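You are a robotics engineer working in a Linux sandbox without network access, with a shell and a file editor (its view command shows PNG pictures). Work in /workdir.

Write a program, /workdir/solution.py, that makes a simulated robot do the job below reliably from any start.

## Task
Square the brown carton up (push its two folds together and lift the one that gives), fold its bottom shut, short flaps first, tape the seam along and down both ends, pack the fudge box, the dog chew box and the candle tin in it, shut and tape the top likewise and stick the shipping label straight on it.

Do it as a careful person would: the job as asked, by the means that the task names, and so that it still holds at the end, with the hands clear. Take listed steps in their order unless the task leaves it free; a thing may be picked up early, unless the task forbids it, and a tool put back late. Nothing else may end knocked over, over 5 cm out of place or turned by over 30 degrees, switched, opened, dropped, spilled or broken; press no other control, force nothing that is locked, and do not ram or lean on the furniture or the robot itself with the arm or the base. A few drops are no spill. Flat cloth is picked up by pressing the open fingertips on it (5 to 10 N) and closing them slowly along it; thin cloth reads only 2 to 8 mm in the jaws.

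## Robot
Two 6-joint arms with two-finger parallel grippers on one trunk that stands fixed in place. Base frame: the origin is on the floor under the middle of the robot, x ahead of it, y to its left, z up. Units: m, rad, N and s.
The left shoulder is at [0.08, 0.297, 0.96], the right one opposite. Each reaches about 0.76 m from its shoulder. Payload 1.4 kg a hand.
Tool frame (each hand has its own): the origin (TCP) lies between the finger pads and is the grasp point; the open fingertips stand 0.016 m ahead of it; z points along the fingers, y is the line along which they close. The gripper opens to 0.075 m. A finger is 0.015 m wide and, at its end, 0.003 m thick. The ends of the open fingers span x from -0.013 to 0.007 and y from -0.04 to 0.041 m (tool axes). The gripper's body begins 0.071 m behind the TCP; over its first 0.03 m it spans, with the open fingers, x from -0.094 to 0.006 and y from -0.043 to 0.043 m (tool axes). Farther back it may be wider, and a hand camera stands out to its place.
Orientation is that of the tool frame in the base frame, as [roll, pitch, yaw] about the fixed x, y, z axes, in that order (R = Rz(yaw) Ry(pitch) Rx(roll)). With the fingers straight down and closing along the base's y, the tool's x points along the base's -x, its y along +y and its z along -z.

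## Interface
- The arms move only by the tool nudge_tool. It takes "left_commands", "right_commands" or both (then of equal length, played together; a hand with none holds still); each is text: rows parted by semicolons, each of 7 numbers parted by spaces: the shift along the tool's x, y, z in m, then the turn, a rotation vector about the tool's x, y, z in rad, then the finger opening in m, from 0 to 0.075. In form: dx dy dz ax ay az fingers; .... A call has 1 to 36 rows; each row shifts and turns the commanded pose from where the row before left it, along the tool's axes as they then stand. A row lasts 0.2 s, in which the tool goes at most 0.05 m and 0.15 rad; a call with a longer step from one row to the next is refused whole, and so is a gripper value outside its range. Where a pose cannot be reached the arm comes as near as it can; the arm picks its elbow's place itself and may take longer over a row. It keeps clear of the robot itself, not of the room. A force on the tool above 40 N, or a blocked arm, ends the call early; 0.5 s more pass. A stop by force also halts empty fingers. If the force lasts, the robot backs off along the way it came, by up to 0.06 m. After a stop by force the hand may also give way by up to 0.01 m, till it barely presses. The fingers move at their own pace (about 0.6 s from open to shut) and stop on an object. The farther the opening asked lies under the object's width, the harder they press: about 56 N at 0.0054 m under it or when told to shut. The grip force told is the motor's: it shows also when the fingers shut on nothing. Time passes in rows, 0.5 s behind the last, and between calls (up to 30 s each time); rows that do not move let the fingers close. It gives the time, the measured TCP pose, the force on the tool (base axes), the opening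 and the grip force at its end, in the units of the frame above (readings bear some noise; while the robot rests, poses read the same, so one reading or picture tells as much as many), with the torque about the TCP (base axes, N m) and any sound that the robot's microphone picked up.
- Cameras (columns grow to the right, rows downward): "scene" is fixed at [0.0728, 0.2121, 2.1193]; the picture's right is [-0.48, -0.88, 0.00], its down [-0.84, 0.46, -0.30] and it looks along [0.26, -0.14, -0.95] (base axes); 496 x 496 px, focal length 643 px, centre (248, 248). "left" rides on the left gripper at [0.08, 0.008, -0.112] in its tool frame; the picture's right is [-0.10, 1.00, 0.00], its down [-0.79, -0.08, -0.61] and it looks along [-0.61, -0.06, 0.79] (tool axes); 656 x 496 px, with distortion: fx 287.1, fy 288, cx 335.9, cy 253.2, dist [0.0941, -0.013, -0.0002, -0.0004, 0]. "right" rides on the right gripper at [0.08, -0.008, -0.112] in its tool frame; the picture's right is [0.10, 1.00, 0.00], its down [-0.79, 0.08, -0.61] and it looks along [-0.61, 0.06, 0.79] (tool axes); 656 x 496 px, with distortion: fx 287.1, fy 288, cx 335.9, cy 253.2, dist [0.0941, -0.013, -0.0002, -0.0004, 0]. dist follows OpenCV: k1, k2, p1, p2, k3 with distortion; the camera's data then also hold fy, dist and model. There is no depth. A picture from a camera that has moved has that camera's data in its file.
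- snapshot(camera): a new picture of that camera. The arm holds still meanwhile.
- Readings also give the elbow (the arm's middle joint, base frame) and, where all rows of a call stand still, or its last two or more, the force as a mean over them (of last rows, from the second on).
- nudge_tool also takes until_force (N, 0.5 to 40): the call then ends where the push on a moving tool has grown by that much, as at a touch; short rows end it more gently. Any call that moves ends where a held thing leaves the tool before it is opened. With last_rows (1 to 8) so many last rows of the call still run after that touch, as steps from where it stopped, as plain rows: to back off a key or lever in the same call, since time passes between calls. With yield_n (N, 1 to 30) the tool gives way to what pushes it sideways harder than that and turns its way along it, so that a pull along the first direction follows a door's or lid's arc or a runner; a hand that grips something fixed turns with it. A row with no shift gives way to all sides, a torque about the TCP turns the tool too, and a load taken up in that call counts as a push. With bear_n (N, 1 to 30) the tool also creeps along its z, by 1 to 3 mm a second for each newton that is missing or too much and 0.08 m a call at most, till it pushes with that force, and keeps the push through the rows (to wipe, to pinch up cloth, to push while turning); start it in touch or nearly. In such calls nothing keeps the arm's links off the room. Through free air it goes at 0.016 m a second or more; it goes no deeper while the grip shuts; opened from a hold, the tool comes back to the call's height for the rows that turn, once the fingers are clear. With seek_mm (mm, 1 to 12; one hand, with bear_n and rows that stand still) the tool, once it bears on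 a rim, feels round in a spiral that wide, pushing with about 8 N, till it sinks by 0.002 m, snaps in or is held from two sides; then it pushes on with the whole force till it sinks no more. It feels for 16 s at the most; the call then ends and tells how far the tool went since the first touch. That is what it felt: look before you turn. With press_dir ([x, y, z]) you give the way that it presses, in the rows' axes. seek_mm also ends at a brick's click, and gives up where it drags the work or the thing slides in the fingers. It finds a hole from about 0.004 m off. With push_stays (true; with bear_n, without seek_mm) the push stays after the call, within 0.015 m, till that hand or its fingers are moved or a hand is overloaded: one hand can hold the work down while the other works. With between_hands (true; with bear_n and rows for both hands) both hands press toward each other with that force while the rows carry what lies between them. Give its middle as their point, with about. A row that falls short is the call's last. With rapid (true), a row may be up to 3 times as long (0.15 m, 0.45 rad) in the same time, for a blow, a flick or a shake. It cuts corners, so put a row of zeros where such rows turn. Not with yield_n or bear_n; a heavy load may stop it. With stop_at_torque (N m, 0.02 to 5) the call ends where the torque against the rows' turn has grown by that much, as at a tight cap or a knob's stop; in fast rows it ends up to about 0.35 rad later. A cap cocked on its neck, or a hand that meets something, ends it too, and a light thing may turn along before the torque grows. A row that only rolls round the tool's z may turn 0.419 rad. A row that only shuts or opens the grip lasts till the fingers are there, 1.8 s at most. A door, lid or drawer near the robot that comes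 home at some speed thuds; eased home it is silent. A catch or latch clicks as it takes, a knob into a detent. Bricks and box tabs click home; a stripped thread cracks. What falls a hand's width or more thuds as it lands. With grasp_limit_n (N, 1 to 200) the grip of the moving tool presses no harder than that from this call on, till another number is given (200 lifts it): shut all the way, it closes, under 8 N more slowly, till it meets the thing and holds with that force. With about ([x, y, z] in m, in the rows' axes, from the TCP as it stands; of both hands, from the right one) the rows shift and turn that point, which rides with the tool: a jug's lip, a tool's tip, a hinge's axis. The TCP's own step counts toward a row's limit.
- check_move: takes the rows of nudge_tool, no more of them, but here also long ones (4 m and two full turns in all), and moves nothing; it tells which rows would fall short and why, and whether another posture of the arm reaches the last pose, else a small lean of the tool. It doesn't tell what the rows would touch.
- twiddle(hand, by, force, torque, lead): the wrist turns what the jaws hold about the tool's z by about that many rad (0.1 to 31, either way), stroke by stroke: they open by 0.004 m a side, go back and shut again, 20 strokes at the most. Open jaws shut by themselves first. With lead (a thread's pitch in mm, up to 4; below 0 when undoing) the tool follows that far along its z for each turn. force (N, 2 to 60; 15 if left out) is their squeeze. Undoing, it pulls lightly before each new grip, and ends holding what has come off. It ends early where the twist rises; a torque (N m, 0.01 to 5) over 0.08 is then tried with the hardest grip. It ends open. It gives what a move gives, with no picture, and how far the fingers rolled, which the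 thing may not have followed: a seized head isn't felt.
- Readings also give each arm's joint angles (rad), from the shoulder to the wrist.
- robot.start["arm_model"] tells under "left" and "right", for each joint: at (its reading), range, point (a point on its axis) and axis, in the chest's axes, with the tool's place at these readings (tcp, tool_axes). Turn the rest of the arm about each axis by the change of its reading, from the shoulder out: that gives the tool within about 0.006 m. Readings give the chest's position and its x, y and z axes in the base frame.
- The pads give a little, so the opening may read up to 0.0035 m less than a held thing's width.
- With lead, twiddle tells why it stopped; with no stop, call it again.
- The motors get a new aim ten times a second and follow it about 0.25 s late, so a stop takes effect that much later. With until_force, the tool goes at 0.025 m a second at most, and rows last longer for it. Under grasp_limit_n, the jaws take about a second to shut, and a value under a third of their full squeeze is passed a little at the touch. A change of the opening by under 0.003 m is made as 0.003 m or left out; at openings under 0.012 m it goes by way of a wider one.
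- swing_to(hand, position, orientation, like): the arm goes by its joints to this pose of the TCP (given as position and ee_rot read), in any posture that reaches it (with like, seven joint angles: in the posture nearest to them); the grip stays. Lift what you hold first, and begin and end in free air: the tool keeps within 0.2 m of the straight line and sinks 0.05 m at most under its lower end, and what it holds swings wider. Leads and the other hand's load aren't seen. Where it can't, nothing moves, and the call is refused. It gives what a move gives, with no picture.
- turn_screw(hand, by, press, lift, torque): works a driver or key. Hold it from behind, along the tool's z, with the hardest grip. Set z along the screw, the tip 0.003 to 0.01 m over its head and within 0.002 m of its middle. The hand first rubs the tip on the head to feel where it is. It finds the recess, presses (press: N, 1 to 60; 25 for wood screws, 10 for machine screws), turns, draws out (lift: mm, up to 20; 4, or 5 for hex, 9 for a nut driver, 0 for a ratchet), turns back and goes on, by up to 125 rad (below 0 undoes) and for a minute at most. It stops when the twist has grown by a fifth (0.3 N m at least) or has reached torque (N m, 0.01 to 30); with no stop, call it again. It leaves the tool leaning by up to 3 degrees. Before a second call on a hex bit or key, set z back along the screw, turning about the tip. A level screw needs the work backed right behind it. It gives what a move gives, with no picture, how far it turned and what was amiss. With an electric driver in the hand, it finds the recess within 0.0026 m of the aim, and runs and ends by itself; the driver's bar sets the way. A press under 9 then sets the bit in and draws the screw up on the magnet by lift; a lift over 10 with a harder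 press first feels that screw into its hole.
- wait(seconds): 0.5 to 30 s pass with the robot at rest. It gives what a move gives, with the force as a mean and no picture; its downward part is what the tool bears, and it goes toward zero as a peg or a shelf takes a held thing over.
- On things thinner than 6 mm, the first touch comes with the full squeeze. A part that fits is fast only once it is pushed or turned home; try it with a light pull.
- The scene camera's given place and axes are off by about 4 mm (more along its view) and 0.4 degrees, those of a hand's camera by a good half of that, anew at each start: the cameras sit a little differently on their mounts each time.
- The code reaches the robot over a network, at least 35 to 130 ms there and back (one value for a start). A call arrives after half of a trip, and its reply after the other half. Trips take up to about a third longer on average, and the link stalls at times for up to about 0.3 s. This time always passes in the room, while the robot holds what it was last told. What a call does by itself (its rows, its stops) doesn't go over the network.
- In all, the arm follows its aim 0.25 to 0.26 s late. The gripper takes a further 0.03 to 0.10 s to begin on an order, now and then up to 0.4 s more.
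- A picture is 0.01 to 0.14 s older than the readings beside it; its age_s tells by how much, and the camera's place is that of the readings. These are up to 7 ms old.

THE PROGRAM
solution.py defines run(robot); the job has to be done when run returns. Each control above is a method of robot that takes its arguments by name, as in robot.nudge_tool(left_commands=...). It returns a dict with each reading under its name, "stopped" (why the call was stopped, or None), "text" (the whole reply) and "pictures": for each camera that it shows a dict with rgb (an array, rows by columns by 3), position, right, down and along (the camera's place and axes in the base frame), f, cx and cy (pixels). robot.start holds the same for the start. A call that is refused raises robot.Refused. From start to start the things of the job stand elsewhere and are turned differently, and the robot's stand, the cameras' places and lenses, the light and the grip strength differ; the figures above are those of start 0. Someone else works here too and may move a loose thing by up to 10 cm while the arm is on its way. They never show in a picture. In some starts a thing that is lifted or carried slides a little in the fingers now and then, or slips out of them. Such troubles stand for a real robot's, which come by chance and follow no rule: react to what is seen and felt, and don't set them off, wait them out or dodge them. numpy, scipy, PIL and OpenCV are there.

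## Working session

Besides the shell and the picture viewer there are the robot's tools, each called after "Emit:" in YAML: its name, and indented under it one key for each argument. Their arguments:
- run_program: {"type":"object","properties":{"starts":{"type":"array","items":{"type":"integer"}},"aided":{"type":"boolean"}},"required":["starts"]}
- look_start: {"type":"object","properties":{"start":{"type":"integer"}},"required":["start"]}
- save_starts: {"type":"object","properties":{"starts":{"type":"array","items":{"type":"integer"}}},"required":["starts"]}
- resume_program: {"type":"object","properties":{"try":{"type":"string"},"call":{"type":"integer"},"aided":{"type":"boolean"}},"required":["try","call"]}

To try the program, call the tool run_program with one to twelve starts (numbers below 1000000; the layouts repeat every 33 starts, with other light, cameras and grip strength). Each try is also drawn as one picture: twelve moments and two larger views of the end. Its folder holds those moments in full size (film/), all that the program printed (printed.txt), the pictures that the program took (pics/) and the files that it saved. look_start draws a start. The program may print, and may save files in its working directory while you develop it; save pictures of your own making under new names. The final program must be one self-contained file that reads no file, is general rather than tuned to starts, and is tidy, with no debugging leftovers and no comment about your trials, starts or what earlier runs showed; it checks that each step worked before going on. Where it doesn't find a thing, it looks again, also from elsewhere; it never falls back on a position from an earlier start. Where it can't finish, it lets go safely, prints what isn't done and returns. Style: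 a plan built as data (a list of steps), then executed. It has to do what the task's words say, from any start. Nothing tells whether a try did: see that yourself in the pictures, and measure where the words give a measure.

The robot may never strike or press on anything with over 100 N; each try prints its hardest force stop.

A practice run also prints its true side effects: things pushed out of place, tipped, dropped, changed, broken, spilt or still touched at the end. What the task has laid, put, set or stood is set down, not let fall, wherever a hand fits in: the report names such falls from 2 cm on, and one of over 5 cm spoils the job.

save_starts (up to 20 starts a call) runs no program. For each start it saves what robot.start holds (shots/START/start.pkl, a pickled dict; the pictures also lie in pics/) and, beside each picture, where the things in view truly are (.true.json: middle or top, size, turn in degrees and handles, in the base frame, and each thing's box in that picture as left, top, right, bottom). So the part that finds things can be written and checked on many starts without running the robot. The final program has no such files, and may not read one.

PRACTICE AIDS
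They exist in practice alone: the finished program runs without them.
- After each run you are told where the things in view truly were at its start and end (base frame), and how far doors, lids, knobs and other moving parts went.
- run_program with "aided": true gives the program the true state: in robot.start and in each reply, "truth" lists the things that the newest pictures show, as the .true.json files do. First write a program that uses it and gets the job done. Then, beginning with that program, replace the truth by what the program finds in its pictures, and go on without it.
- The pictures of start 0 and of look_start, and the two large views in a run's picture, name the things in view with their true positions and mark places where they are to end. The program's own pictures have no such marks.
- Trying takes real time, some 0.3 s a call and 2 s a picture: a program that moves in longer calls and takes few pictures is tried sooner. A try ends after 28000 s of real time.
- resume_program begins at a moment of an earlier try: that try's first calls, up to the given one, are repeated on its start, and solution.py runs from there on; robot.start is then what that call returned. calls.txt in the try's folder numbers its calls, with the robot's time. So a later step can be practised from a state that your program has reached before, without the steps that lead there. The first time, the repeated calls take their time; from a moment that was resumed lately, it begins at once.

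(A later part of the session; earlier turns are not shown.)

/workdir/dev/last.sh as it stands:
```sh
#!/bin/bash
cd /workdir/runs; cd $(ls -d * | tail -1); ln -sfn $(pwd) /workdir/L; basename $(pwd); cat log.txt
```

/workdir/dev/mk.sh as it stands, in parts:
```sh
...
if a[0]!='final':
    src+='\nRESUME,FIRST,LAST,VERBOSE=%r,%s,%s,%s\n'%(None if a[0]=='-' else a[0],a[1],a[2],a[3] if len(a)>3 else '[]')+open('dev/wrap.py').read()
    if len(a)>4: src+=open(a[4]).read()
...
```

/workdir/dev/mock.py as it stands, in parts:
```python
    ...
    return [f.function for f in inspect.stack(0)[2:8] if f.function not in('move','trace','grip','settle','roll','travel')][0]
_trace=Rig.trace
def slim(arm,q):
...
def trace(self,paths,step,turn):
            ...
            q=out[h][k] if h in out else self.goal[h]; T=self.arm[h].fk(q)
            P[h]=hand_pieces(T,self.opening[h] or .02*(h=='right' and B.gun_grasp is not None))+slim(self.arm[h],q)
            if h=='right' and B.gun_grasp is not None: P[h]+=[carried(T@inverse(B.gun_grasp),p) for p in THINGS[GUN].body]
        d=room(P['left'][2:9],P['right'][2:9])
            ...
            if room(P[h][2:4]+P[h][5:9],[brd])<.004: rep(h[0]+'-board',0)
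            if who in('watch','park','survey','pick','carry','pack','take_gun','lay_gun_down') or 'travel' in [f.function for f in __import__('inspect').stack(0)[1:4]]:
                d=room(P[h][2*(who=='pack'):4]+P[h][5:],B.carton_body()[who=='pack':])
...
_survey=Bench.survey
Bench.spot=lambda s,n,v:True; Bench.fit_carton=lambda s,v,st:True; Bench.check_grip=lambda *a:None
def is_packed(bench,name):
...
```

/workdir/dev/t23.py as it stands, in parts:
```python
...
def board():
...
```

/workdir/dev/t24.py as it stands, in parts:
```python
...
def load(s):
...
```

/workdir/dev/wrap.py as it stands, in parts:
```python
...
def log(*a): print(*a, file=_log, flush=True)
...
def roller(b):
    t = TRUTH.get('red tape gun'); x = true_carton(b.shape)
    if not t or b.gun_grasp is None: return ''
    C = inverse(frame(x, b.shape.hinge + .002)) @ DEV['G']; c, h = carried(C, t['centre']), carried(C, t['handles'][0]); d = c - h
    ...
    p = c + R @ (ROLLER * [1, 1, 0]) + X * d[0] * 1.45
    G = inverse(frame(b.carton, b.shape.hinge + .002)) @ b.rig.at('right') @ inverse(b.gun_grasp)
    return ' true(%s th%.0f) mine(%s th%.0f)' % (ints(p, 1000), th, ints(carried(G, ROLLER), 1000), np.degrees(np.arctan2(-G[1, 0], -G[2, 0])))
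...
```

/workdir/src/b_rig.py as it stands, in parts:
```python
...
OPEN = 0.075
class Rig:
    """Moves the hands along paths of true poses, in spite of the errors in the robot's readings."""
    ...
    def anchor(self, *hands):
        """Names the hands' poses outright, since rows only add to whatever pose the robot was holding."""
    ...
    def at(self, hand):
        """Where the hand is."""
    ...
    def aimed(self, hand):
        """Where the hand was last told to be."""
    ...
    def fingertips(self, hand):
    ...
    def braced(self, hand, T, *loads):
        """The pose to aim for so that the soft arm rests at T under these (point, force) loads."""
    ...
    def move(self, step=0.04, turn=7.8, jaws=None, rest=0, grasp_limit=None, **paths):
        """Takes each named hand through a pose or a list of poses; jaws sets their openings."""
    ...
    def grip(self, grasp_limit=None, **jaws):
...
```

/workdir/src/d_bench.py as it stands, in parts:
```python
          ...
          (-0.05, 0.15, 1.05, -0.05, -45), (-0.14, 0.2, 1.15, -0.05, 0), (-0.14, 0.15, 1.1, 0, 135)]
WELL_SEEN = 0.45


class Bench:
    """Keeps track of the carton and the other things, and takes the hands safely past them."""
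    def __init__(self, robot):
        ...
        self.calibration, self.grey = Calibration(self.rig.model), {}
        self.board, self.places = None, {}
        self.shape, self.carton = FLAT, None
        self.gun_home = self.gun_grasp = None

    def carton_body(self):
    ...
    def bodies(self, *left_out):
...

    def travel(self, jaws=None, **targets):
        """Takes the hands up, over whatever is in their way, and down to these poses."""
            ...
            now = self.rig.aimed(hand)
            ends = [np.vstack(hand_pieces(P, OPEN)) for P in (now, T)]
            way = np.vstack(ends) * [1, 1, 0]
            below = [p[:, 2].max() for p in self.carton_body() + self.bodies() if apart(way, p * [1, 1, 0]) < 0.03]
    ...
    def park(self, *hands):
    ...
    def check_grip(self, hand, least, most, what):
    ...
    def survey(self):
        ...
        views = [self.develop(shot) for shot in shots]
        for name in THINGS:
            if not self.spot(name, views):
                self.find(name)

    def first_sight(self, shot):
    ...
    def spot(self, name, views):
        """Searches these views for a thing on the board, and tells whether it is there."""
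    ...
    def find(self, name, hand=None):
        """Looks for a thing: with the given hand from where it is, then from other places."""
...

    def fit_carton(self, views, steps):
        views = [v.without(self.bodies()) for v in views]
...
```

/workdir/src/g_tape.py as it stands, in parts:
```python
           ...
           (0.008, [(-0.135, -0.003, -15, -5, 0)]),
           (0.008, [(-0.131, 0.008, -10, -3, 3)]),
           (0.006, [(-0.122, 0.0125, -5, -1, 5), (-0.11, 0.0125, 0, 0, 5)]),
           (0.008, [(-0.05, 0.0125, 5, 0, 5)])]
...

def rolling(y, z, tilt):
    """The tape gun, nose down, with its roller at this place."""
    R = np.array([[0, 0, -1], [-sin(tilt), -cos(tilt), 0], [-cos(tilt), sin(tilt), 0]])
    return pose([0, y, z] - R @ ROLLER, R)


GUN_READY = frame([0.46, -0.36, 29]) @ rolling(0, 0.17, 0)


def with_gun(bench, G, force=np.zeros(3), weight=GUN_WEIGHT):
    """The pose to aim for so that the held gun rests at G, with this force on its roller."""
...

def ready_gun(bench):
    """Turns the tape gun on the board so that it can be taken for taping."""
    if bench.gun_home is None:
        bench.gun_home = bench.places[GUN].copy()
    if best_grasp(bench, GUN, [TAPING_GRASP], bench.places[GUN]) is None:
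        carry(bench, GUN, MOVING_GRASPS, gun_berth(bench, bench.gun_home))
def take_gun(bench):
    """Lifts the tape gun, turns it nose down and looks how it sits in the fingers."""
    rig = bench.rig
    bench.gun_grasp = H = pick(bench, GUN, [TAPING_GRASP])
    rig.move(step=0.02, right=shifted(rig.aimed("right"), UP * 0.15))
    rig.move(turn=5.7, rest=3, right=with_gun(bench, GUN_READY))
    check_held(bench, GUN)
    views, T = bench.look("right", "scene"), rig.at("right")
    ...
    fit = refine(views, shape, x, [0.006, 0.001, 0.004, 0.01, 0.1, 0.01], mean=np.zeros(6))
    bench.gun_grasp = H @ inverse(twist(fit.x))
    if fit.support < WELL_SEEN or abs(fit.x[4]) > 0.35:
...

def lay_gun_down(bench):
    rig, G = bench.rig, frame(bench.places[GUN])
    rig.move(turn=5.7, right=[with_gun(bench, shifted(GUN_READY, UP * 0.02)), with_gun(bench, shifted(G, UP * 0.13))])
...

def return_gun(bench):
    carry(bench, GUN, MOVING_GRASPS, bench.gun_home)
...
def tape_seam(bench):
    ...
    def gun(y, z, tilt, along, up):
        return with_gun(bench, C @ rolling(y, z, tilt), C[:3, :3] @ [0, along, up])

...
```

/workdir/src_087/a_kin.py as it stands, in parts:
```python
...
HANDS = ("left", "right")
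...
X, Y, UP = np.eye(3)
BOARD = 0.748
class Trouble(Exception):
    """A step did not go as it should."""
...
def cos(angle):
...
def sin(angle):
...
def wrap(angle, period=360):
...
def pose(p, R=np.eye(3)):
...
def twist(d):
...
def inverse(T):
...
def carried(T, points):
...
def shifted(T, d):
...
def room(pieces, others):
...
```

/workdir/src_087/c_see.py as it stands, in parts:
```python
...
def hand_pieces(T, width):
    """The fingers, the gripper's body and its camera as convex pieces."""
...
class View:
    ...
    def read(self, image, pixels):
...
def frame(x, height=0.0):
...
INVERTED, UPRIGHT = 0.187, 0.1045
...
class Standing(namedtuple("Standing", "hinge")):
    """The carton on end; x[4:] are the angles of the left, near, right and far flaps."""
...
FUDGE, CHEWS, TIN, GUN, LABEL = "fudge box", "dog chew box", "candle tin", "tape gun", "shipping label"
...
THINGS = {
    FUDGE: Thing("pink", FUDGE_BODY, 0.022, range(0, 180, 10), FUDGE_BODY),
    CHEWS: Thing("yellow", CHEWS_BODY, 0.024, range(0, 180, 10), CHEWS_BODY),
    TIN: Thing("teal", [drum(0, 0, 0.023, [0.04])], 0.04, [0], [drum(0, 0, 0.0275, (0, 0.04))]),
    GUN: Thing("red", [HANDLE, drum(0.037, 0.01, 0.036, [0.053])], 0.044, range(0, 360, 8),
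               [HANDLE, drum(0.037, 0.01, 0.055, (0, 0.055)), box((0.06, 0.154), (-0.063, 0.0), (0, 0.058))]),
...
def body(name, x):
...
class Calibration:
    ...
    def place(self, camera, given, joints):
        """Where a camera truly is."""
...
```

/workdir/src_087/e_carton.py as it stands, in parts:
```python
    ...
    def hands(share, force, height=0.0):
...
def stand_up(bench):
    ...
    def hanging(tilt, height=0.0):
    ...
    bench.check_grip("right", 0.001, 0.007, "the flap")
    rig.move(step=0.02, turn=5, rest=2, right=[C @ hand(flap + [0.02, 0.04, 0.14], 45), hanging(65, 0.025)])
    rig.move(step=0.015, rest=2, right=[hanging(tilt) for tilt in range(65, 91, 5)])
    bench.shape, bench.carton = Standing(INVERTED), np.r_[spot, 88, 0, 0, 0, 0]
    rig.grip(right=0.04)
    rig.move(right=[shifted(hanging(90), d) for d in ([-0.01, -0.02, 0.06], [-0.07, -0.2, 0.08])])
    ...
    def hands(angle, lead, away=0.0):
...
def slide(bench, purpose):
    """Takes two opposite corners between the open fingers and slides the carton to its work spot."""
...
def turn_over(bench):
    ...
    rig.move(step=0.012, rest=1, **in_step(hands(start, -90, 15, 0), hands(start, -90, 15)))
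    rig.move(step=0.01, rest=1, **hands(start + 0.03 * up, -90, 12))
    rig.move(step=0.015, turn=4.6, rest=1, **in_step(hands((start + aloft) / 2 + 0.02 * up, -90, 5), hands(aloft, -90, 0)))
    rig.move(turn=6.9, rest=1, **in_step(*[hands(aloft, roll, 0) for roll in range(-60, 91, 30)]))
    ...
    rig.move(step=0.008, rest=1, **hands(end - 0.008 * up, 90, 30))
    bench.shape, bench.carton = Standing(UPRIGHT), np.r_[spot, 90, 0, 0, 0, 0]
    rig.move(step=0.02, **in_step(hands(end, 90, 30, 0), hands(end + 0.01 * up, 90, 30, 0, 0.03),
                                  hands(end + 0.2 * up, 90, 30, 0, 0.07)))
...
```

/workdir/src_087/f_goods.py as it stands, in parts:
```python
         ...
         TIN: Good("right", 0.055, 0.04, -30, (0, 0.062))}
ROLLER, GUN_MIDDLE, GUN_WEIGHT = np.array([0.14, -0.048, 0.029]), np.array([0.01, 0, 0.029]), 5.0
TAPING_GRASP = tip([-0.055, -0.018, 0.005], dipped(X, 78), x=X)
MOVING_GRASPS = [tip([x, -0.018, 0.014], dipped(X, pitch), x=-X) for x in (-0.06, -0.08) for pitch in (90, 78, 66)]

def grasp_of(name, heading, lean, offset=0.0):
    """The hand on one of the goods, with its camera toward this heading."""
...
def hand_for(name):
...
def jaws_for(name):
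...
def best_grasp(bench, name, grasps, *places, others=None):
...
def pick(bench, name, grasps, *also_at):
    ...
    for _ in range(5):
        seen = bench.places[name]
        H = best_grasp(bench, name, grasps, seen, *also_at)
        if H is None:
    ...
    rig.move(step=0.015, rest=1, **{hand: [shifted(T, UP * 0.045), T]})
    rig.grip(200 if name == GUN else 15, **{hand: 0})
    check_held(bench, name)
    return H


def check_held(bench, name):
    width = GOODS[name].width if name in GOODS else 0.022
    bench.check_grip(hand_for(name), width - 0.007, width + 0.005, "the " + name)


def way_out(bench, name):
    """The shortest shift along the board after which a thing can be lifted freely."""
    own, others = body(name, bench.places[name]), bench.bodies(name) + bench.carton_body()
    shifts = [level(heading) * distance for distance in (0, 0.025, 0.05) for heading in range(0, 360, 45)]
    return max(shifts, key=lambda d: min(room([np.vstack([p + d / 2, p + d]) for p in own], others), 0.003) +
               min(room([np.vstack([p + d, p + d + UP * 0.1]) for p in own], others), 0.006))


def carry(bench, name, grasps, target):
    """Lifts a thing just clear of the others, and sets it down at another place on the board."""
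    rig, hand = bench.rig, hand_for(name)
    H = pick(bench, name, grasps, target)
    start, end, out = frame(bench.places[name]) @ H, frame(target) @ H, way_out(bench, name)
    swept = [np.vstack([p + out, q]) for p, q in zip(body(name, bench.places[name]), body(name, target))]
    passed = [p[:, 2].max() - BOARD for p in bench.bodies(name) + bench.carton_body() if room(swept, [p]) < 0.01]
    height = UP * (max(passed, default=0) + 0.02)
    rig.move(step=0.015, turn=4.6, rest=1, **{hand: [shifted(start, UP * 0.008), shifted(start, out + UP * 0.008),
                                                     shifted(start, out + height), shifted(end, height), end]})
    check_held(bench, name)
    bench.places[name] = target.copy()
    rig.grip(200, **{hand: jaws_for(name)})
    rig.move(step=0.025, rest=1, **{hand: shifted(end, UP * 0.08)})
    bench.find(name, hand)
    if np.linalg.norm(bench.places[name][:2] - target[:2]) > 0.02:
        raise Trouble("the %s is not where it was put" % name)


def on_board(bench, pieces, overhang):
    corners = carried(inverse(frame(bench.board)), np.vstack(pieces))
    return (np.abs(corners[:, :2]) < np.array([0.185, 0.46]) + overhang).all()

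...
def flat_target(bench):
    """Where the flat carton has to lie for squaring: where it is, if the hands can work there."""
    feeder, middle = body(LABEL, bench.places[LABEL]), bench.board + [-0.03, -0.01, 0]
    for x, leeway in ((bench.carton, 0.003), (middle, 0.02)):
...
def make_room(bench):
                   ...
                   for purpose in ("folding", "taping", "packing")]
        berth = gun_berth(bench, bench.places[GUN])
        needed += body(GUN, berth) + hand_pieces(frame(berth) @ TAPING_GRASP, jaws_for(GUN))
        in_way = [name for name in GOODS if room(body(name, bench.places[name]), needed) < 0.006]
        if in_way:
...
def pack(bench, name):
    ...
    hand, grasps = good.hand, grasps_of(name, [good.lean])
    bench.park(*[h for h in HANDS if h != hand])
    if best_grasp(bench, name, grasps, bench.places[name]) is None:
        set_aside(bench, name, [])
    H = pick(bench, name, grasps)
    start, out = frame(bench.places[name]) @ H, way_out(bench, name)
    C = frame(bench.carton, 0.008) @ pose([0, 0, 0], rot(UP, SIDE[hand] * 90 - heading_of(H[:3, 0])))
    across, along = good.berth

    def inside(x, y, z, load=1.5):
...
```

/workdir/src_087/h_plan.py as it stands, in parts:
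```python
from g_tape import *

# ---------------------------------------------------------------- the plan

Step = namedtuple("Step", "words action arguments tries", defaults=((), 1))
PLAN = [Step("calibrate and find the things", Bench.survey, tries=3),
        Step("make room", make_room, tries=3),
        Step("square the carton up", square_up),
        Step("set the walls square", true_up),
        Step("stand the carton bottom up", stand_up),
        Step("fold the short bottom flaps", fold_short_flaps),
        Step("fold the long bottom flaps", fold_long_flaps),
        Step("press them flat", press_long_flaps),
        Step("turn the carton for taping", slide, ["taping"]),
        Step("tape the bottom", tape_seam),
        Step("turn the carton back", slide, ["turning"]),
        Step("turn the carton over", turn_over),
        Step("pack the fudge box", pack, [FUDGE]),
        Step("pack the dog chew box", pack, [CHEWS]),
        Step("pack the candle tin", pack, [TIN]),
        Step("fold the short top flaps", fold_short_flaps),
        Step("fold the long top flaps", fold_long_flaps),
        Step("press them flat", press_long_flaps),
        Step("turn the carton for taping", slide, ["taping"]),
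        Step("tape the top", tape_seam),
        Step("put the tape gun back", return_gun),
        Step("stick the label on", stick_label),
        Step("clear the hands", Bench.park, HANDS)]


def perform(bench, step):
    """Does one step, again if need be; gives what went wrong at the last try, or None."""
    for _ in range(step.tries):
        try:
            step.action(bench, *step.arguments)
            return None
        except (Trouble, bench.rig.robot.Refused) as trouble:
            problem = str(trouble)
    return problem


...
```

```bash
cd /workdir; dev/last.sh
```

```text
088_start11
before ['1,0,0,0,-6,0', '2,0,6,-10,-11,10']
clock: 217.6
left_position: [0.3128, 0.0657, 1.0818]
left_ee_rot: [-3.108, 0.494, 2.159]
left_contact_force: [-1.2, 1.2, -0.9]
left_moment: [-0.01, 0.01, -0.03]
left_width: 0.075
left_gripper_force: 0.0
left_joint angles: [0.7, 0.072, 0.0, 1.368, 1.232, 1.407, -0.251]
left_elbow: [0.0899, 0.275, 1.2
after ['1,0,0,0,-6,0', '0,0,5,-9,-10,5']
== 9 tape the bottom
   116 travel C[382,-176,884 y-35 t90] G[439,-466,777 y10 t0] L[545,260,823 y-90 t0] Fu[310,240,766 y-86 t0] Do[412,270,768 y-174 t0] Ti[315,-355,768 y-90 t0] bb=45 fb=45 lb=87 rb=87 bt=1 ft=0 lt=0 rt=0 W=90 |r e1,-3,5 w55 z842
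  #0 tap 436,-474,10 s0.96 d0.4 err -1,-7,0
   118 pick |r e0,0,3 w55 z765
   119 pick |r e0,0,3 w22 z765
   120 carry G[431,-463,777 y44 t0] |r e0,-1,4 w22 z766
   121 carry |r e0,-2,4 w55 z766
   122 carry |r e-3,1,-2 w55 z840
  #1 tap 429,-470,44 s0.95 d0.4 err -1,-5,-1
  carry tape gun 428,-468,44
   124 travel |l e0,-1,-2 w75 z1045
   125 hold_s |l e-1,-1,-3 w75 z1009
   126 hold_s bb=68 fb=66 lb=88 rb=88 |l e8,-10,23 w75 z960
   127 hold_s bb=90 fb=90 lb=90 rb=90 |l e25,-27,62 w54 z936
   128 travel |r e1,-3,-2 w75 z1053
  #2 carton 428,-109,55,91,91,86,89,84 s0.34 d0.3 err 1,-2,0,1,1,-5,-1,-6
   133 travel C[382,-177,884 y-35 t90] |r e0,2,1 w55 z829
  #3 tap 430,-470,44 s0.73 d0.3 err 1,-5,0
   135 pick |r e0,-1,5 w55 z758
   136 pick |r e-1,-1,4 w22 z757
   137 take_g G[425,-470,904 y44 t4] |r e-7,-4,-16 w22 z887
   138 take_g G[480,-398,1051 y113 t90] |r e-2,-2,-30 w22 z1110
  take_gun 1,1,-1,3,-10,8 s0.74
   141 tape_s true(-3,-167,-40 th-20) mine(-4,-167,-36 th-20) |r e1,-6,-25 w22 z1074
   heard 142 rip
   142 tape_s true(3,-139,-43 th-19) mine(2,-136,-39 th-20) |r e29,-26,-19 w22 z1072
   heard 143 rip
   143 tape_s true(3,-139,-27 th-19) mine(2,-136,-23 th-20) |r e29,-26,-18 w22 z1088
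   144 tape_s true(6,-140,-22 th-18) mine(3,-136,-17 th-18) |r e33,-26,-27 w22 z1096
   heard 145 rip
   145 tape_s true(7,-139,-7 th-15) mine(5,-136,-3 th-15) |r e34,-26,-25 w22 z1115
   146 tape_s true(0,-139,-6 th-9) mine(0,-137,-3 th-10) |r e20,-16,-22 w22 z1121
   147 tape_s true(-14,-140,-11 th3) mine(-10,-138,-9 th2) |r e13,-13,-24 w22 z1124
   heard 148 rip
   148 tape_s true(-2,-65,13 th7) mine(1,-65,14 th7) |r e5,-3,0 w22 z1150
   149 tape_s C[382,-176,884 y-35 t90] true(-1,-66,13 th8) mine(1,-64,15 th7) |l e0,0,-2 w55 z975
   150 tape_s true(-2,-64,13 th7) mine(1,-63,15 th7) |l e26,-33,69 w0 z938
   heard 151 rip, rip, rip, rip, rip, rip
   151 tape_s true(3,80,15 th39) mine(2,84,14 th37) |l e25,-33,69 w0 z938 |r e3,-3,3 w22 z1127
   heard 152 rip
   152 tape_s true(-1,105,15 th45) mine(-1,109,13 th43) |l e25,-33,69 w0 z938 |r e4,-4,1 w22 z1114
   153 tape_s true(0,143,-2 th52) mine(-5,145,-3 th51) |l e25,-33,69 w0 z938 |r e-3,-1,-22 w22 z1082
   heard 154 rip
   154 tape_s C[382,-177,884 y-35 t90] true(2,133,-5 th54) mine(-1,131,-5 th53) |l e25,-36,71 w0 z937 |r e-17,19,-14 w22 z1076
   heard 155 rip
   155 tape_s true(2,135,-18 th54) mine(0,131,-17 th52) |l e25,-36,71 w0 z937 |r e-17,18,-11 w22 z1065
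   heard 156 rip
   156 tape_s C[383,-177,884 y-35 t90] true(0,135,-38 th54) mine(-1,131,-38 th52) |l e25,-36,71 w0 z937 |r e-17,17,-11 w22 z1045
   heard 157 snap
   157 tape_s true(3,137,-42 th38) mine(1,132,-40 th37) |l e23,-35,71 w0 z937 |r e-18,16,-22 w22 z1073
   158 tape_s true(-10,174,53 th11) mine(-9,171,57 th10) |l e21,-34,69 w0 z938 |r e-4,0,-37 w22 z1192
   159 tape_s true(2,-190,50 th-5) mine(5,-196,53 th-5) |l e21,-34,69 w0 z938 |r e3,-2,-28 w22 z1184
   160 tape_s true(2,-190,51 th-5) mine(6,-195,54 th-5) |l e-1,-1,-2 w0 z996
   162 lay_gu G[433,-461,906 y45 t2] |r e-8,-3,-16 w22 z885
   163 lay_gu G[434,-464,798 y44 t1] |r e-9,-5,-11 w22 z778
   164 lay_gu G[431,-465,777 y44 t0] |r e0,-3,7 w22 z757
   165 lay_gu |r e0,-4,7 w55 z757
   166 lay_gu |r e0,2,-4 w55 z836
  #4 tap 430,-472,44 s0.69 d0.3 err 0,-5,0
   168 travel |l e2,0,-1 w75 z1048 |r e0,-4,-3 w75 z1051
  #5 carton 430,-109,55,90,89,87,85,94 s0.49 d0.4 err 1,-1,0,0,-1,-4,-5,4
  tape_cover [1. 1. 1.]
   171 END t344 cpu3
```

```bash
cd /workdir; cat > dev/ed.py <<'E'
def sub(p,*pairs):
    p='/workdir/'+p; s=open(p).read()
    for a,b in zip(pairs[::2],pairs[1::2]):
        assert s.count(a)==1,(p,a,s.count(a))
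        s=s.replace(a,b)
    open(p,'w').write(s)
E
cd dev; python3 - <<'E'
from ed import sub
sub('src/d_bench.py',
'''        self.gun_home = self.gun_grasp = None
''','''        self.held = self.gun_home = self.resting = None
''',
'''WELL_SEEN = 0.45
''','''WELL_SEEN = 0.45
Held = namedtuple("Held", "hand name grasp")
''',
'''            ends = [np.vstack(hand_pieces(P, OPEN)) for P in (now, T)]
''','''            ends = [np.vstack(hand_pieces(P, OPEN) + self.load(hand, P)) for P in (now, T)]
''',
'''    def travel(self, jaws=None, **targets):''','''    def load(self, hand, T):
        """The pieces of what this hand holds, with the hand at T."""
        if not self.held or self.held.hand != hand:
            return []
        return [carried(T @ inverse(self.held.grasp), piece) for piece in THINGS[self.held.name].body]

    def travel(self, jaws=None, **targets):''')
sub('src/f_goods.py',
'''    rig.grip(200 if name == GUN else 15, **{hand: 0})
    check_held(bench, name)
    return H


def check_held(bench, name):
    width = GOODS[name].width if name in GOODS else 0.022
    bench.check_grip(hand_for(name), width - 0.007, width + 0.005, "the " + name)
''','''    rig.grip(200 if name == GUN else 15, **{hand: 0})
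    bench.held = Held(hand, name, H)
    check_held(bench)
    return H


def still_held(bench):
    width = GOODS[bench.held.name].width if bench.held.name in GOODS else 0.022
    return width - 0.007 < bench.rig.width(bench.held.hand) < width + 0.005


def check_held(bench):
    if not still_held(bench):
        raise Trouble("the %s is not between the fingers" % bench.held.name)


def loaded(bench, G, force=np.zeros(3)):
    """The pose to aim for so that the held thing rests at G, with this force on the tape gun's roller."""
    hand, name, grasp = bench.held
    return bench.rig.braced(hand, G @ grasp, (carried(G, MIDDLE), -UP * (5 if name == GUN else 1.5)), (carried(G, ROLLER), force))


def set_down(bench, place):
    """Lowers the held thing from just above a place on the board, lets go and looks where it lies."""
    rig, (hand, name, grasp) = bench.rig, bench.held
    T = frame(place) @ grasp
    rig.move(step=0.008, rest=1, **{hand: shifted(T, -UP * 0.002)})
    rig.grip(200, **{hand: jaws_for(name)})
    bench.held, bench.places[name] = None, place.copy()
    rig.move(step=0.025, rest=1, **{hand: shifted(T, UP * 0.085)})
    bench.find(name, hand)
    if np.linalg.norm(bench.places[name][:2] - place[:2]) > 0.02:
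        raise Trouble("the %s is not where it was put" % name)


def put_back(bench):
    """Takes the held thing back to where it was picked up."""
    rig, (hand, name, grasp) = bench.rig, bench.held
    G = frame(bench.places[name])
    if name == GUN and (rig.at(hand) @ inverse(grasp))[2, 2] < 0.7:
        bench.travel(right=loaded(bench, GUN_READY))
        rig.move(turn=5.7, right=loaded(bench, shifted(G, UP * 0.13)))
    bench.travel(**{hand: loaded(bench, shifted(G, UP * 0.03))})
    set_down(bench, bench.places[name])
''',
'''ROLLER, GUN_MIDDLE, GUN_WEIGHT = np.array([0.14, -0.048, 0.029]), np.array([0.01, 0, 0.029]), 5.0
''','''ROLLER, MIDDLE = np.array([0.14, -0.048, 0.029]), np.array([0.01, 0, 0.029])
''',
'''def grasp_of(name, heading, lean, offset=0.0):''','''def rolling(y, z, tilt):
    """The tape gun, nose down, with its roller at this place."""
    R = np.array([[0, 0, -1], [-sin(tilt), -cos(tilt), 0], [-cos(tilt), sin(tilt), 0]])
    return pose([0, y, z] - R @ ROLLER, R)


GUN_READY = frame([0.46, -0.36, 29]) @ rolling(0, 0.18, 0)


def grasp_of(name, heading, lean, offset=0.0):''',
'''                                                     shifted(start, out + height), shifted(end, height), end]})
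    check_held(bench, name)
    bench.places[name] = target.copy()
    rig.grip(200, **{hand: jaws_for(name)})
    rig.move(step=0.025, rest=1, **{hand: shifted(end, UP * 0.08)})
    bench.find(name, hand)
    if np.linalg.norm(bench.places[name][:2] - target[:2]) > 0.02:
        raise Trouble("the %s is not where it was put" % name)
''','''                                                     shifted(start, out + height), shifted(end, height)]})
    check_held(bench)
    set_down(bench, target)
''',
'''    check_held(bench, name)
    rig.move(rest=1, **{hand: [shifted(start, out + UP * 0.225), inside(0, entry, 0.22)]})
    check_held(bench, name)
''','''    check_held(bench)
    rig.move(rest=1, **{hand: [shifted(start, out + UP * 0.225), inside(0, entry, 0.22)]})
    check_held(bench)
''',
'''    check_held(bench, name)
    del bench.places[name]
''','''    check_held(bench)
    bench.held = None
    del bench.places[name]
''',
'''    bench.park(*[h for h in HANDS if h != hand])
    if best_grasp''','''    bench.park(*[h for h in HANDS if h != hand])
    if name in bench.lost and is_packed(bench, name):
        bench.places.pop(name, None)
        return
    bench.lost.add(name)
    if name not in bench.places:
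        bench.find(name)
    if best_grasp''')
sub('src/d_bench.py','''        self.board, self.places = None, {}
''','''        self.board, self.places, self.lost = None, {}, set()
''')
s=open('/workdir/src/g_tape.py').read()
a=s.index('def rolling('); b=s.index('def ready_gun('); s=s[:a]+s[b:]
a=s.index('def lay_gun_down('); b=s.index('def return_gun('); s=s[:a]+s[b:]
open('/workdir/src/g_tape.py','w').write(s)
sub('src/g_tape.py',
'bench.gun_grasp = H = pick(bench, GUN, [TAPING_GRASP])','H = pick(bench, GUN, [TAPING_GRASP])',
'''right=with_gun(bench, GUN_READY))
    check_held(bench, GUN)''','''right=loaded(bench, GUN_READY))
    check_held(bench)''',
'bench.gun_grasp = H @ inverse(twist(fit.x))','bench.held = Held("right", GUN, H @ inverse(twist(fit.x)))',
'return with_gun(bench, C @','return loaded(bench, C @',
'    lay_gun_down(bench)\n','    put_back(bench)\n',
'(-0.131, 0.008, -10, -3, 3)','(-0.131, 0.008, -10, -3, 1)','(-0.122, 0.0125, -5, -1, 5)','(-0.122, 0.0125, -5, -1, 3)',
'''    rig = bench.rig
    ready_gun(bench)''','''    rig = bench.rig
    slide(bench, "taping")
    ready_gun(bench)''')
sub('src/e_carton.py',
'''    rig.move(step=0.02, turn=5, rest=2, right=[C @ hand(flap + [0.02, 0.04, 0.14], 45), hanging(65, 0.025)])
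''','''    bench.resting = {"right": BOARD + 0.19}
    rig.move(step=0.02, turn=5, rest=2, right=[C @ hand(flap + [0.02, 0.04, 0.14], 45), hanging(65, 0.025)])
''',
'''    bench.shape, bench.carton = Standing(INVERTED), np.r_[spot, 88, 0, 0, 0, 0]
''','''    bench.shape, bench.carton, bench.resting = Standing(INVERTED), np.r_[spot, 88, 0, 0, 0, 0], None
''',
'''    rig.move(step=0.01, rest=1, **hands(start + 0.03 * up, -90, 12))
''','''    bench.resting = {h: BOARD + start[3] for h in HANDS}
    rig.move(step=0.01, rest=1, **hands(start + 0.03 * up, -90, 12))
''',
'''    bench.shape, bench.carton = Standing(UPRIGHT), np.r_[spot, 90, 0, 0, 0, 0]
''','''    bench.shape, bench.carton, bench.resting = Standing(UPRIGHT), np.r_[spot, 90, 0, 0, 0, 0], None
''')
open('/workdir/src/h_plan.py','w').write('''from g_tape import *

# ---------------------------------------------------------------- the plan

Step = namedtuple("Step", "words action arguments", defaults=[()])
TRIES = 3
PLAN = [Step("calibrate and find the things", Bench.survey),
        Step("make room", make_room),
        Step("square the carton up", square_up),
        Step("set the walls square", true_up),
        Step("stand the carton bottom up", stand_up),
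        Step("fold the short bottom flaps", fold_short_flaps),
        Step("fold the long bottom flaps", fold_long_flaps),
        Step("press them flat", press_long_flaps),
        Step("turn the carton for taping", slide, ["taping"]),
        Step("tape the bottom", tape_seam),
        Step("turn the carton back", slide, ["turning"]),
        Step("turn the carton over", turn_over),
        Step("pack the fudge box", pack, [FUDGE]),
        Step("pack the dog chew box", pack, [CHEWS]),
        Step("pack the candle tin", pack, [TIN]),
        Step("fold the short top flaps", fold_short_flaps),
        Step("fold the long top flaps", fold_long_flaps),
        Step("press them flat", press_long_flaps),
        Step("turn the carton for taping", slide, ["taping"]),
        Step("tape the top", tape_seam),
        Step("put the tape gun back", return_gun),
        Step("stick the label on", stick_label),
        Step("clear the hands", Bench.park, HANDS)]


def let_go(bench):
    """Sets down whatever the hands hold, and takes them clear of the work."""
    rig, resting, bench.resting = bench.rig, bench.resting, None
    if resting:
        rig.move(step=0.015, rest=1, **{h: shifted(rig.aimed(h), UP * min(0, z - rig.fingertips(h)[2])) for h, z in resting.items()})
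    holding = [bench.held.hand] if bench.held and still_held(bench) else []
    bench.held = bench.held if holding else None
    ways = {h: [rig.at(h), shifted(rig.at(h), 0.04 * (UP - rig.at(h)[:3, 2]))] for h in HANDS if h not in holding}
    rig.move(step=0.015, jaws={h: min(OPEN, rig.width(h) + 0.015) for h in ways}, grasp_limit=200, **ways)
    bench.park(*ways)
    if holding:
        put_back(bench)
        bench.park(*holding)
    rig.anchor(*HANDS)


def attempt(bench, action, *arguments):
    """Gives what went wrong in the action, or None."""
    try:
        action(bench, *arguments)
    except (Trouble, bench.rig.robot.Refused) as trouble:
        return str(trouble)
    return None


def perform(bench, step):
    """Does one step; if it goes wrong, lets go, looks at the carton again and tries anew."""
    for _ in range(TRIES):
        problem = attempt(bench, step.action, *step.arguments)
        if not problem:
            break
        any(attempt(bench, let_go) is None for _ in range(TRIES))
        if step is not PLAN[0] and attempt(bench, Bench.find_carton):
            break
    return problem


def run(robot):
    bench = Bench(robot)
    for index, step in enumerate(PLAN):
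        problem = perform(bench, step)
        if problem:
            print("Stopped, since %s. Not done: %s." % (problem, "; ".join(s.words for s in PLAN[index:])))
            return
    print("The carton is packed, taped and labelled.")
''')
sub('dev/wrap.py','if not t or b.gun_grasp is None','if not t or not b.held','inverse(b.gun_grasp)','inverse(b.held.grasp)')
s=open('mock.py').read()
s=s.replace("B.gun_grasp is not None: P[h]+=[carried(T@inverse(B.gun_grasp),p) for p in THINGS[GUN].body]","B.held and B.held.name==GUN and who!='carry' and who!='pick' and who!='set_down': P[h]+=B.load(h,T)").replace("B.gun_grasp is not None","bool(B.held)").replace("Bench.check_grip=lambda *a:None","Bench.check_grip=lambda *a:None; f_goods.still_held=lambda b:True; Rig.anchor=lambda *a:None; Rig.lag=lambda *a:0").replace("'lay_gun_down'","'put_back'")
open('mock.py','w').write(s)
E
python3 mock.py "[11,1]"
```

```text
  TROUBLE press them flat the long flaps do not go flat
11 b [450 -90] calls 68 rows 677 pics 34 t2 ['dog 34'] fold_short_flaps: r lean 8 | fold_long_flaps: r lean 8 | press_long_flaps: r lean 7
  TROUBLE press them flat the long flaps do not go flat
1 b [500  10] calls 73 rows 754 pics 37 t3 ['can 86', 'drag'] fold_short_flaps: r lean 8 | fold_long_flaps: r lean 8 | press_long_flaps: r lean 7
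```

```bash
cd /workdir/dev; python3 - <<'E'
from ed import sub
import re
sub('src/d_bench.py','''self.board, self.places, self.lost = None, {}, set()''','''self.board, self.places = None, {}''',
'"hand name grasp"','"hand name grasp origin"',
'''    def fit_carton(self''','''    def place(self, name):
        """Where a thing lies on the board."""
        if name not in self.places:
            self.find(name)
        return self.places[name]

    def fit_carton(self''',
'''        for name in THINGS:
            if not self.spot(name, views):
                self.find(name)
''','''        self.places = {}
        for name in THINGS:
            self.spot(name, views)
        for name in THINGS:
            self.place(name)
''')
sub('src/f_goods.py',
'''    if name in bench.lost and is_packed(bench, name):
        bench.places.pop(name, None)
        return
    bench.lost.add(name)
    if name not in bench.places:
        bench.find(name)
    if best_grasp(bench, name, grasps, bench.places[name]) is None:''','''    if name not in bench.places and is_packed(bench, name):
        return
    if best_grasp(bench, name, grasps, bench.place(name)) is None:''',
'''    bench.held = None
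    del bench.places[name]
''','''    bench.held = None
''',
'bench.held = Held(hand, name, H)','bench.held = Held(hand, name, H, bench.places.pop(name))',
'        seen = bench.places[name]\n','        seen = bench.place(name)\n',
'    hand, name, grasp = bench.held\n','    hand, name, grasp, _ = bench.held\n',
'''    rig, (hand, name, grasp) = bench.rig, bench.held
    T = frame''','''    rig, (hand, name, grasp, _) = bench.rig, bench.held
    T = frame''',
'''    rig, (hand, name, grasp) = bench.rig, bench.held
    G = frame(bench.places[name])
''','''    rig, (hand, name, grasp, origin) = bench.rig, bench.held
    G = frame(origin)
''','set_down(bench, bench.places[name])','set_down(bench, origin)',
'''def way_out(bench, name):
    """The shortest shift along the board after which a thing can be lifted freely."""
    own, others = body(name, bench.places[name]), bench.bodies(name) + bench.carton_body()''','''def way_out(bench):
    """The shortest shift along the board after which the thing just gripped can be lifted freely."""
    own, others = body(bench.held.name, bench.held.origin), bench.bodies() + bench.carton_body()''',
'''    start, end, out = frame(bench.places[name]) @ H, frame(target) @ H, way_out(bench, name)
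    swept = [np.vstack([p + out, q]) for p, q in zip(body(name, bench.places[name]), body(name, target))]
    passed = [p[:, 2].max() - BOARD for p in bench.bodies(name) + bench''','''    start, end, out = frame(bench.held.origin) @ H, frame(target) @ H, way_out(bench)
    swept = [np.vstack([p + out, q]) for p, q in zip(bench.load(hand, start), bench.load(hand, end))]
    passed = [p[:, 2].max() - BOARD for p in bench.bodies() + bench''',
'start, out = frame(bench.places[name]) @ H, way_out(bench, name)','start, out = frame(bench.held.origin) @ H, way_out(bench)',
'gun_berth(bench, bench.places[GUN])','gun_berth(bench, bench.place(GUN))',
'room(body(name, bench.places[name]), needed)','room(body(name, bench.place(name)), needed)',
'body(LABEL, bench.places[LABEL])','body(LABEL, bench.place(LABEL))')
sub('src/g_tape.py','bench.gun_home = bench.places[GUN].copy()','bench.gun_home = bench.place(GUN).copy()','[TAPING_GRASP], bench.places[GUN])','[TAPING_GRASP], bench.place(GUN))',
'Held("right", GUN, H @ inverse(twist(fit.x)))','bench.held._replace(grasp=H @ inverse(twist(fit.x)))')
s=open('mock.py').read()
s=s.replace("Rig.anchor=lambda *a:None;","Rig.anchor=lambda *a:None; Rig.joints=lambda s,h:s.goal[h] if h in s.goal else _j(s,h);").replace("_trace=Rig.trace","_trace=Rig.trace; _j=Rig.joints")
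open('mock.py','w').write(s)
E
python3 mock.py "[11,1,24,31]"
```

```text
11 b [450 -90] calls 275 rows 2709 pics 86 t9 ['dog 34', 'tap 9', 'tap 9'] fold_short_flaps: r lean 8 | fold_long_flaps: r lean 8 | press_long_flaps: r lean 7 | slide: l lean 10, r lean 11 | slide.watch: r lean 25 | tape_seam.watch: r lean 23 | pack: l-carton 1 | pack.watch: l lean 27 | stick_label.watch: r lean 20
1 b [500  10] calls 281 rows 2822 pics 89 t12 ['can 86', 'drag', 'tap 26', 'tap 26'] fold_short_flaps: r lean 8 | fold_long_flaps: r lean 8 | press_long_flaps: r lean 7 | slide: l lean 10, r lean 11 | slide.watch: r lean 25 | tape_seam.watch: r lean 23 | pack: l-carton 1 | pack.watch: l lean 27 | stick_label.watch: l lean 20, r lean 20
24 b [453 -41] calls 281 rows 2774 pics 89 t13 ['can 351', 'drag', 'tap 9', 'tap 9'] fold_short_flaps: r lean 8 | fold_long_flaps: r lean 8 | press_long_flaps: r lean 7 | slide: l lean 10, r lean 11 | slide.watch: r lean 25 | tape_seam.watch: r lean 23 | pack: l-carton 1 | pack.watch: l lean 27 | stick_label.watch: r lean 20
31 b [ 449 -168] calls 288 rows 2863 pics 91 t12 ['dog 30', 'can 36', 'drag', 'tap 9', 'tap 9'] fold_short_flaps: r lean 8 | fold_long_flaps: r lean 8 | press_long_flaps: r lean 7 | slide: l lean 10, r lean 11 | slide.watch: r lean 25 | tape_seam.watch: r lean 23 | pack: l-carton 1 | pack.watch: l lean 27 | stick_label.watch: r lean 20
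```

```bash
cd /workdir; cat > dev/bat.sh <<'E'
#!/bin/bash
# bat.sh RUNNO : compact logs of all starts of a run
cd /workdir/runs; N=${1:-$(ls | tail -1 | cut -c1-3)}
for d in ${N}_*; do echo "## $d $(cat $d/printed.txt | cut -c1-110)"; awk '/^==/{s=$2} /TROUBLE|FAIL|Error|calib |tape_cover|check_label|take_gun [-0-9]|  carry/{print s":"$0} /END/{e=$0} END{print s":"e}' $d/log.txt | cut -c1-${2:-170}; done; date
E
chmod +x dev/bat.sh; dev/mk.sh - 0 22 "['all']"
```

```text
1777 lines
```

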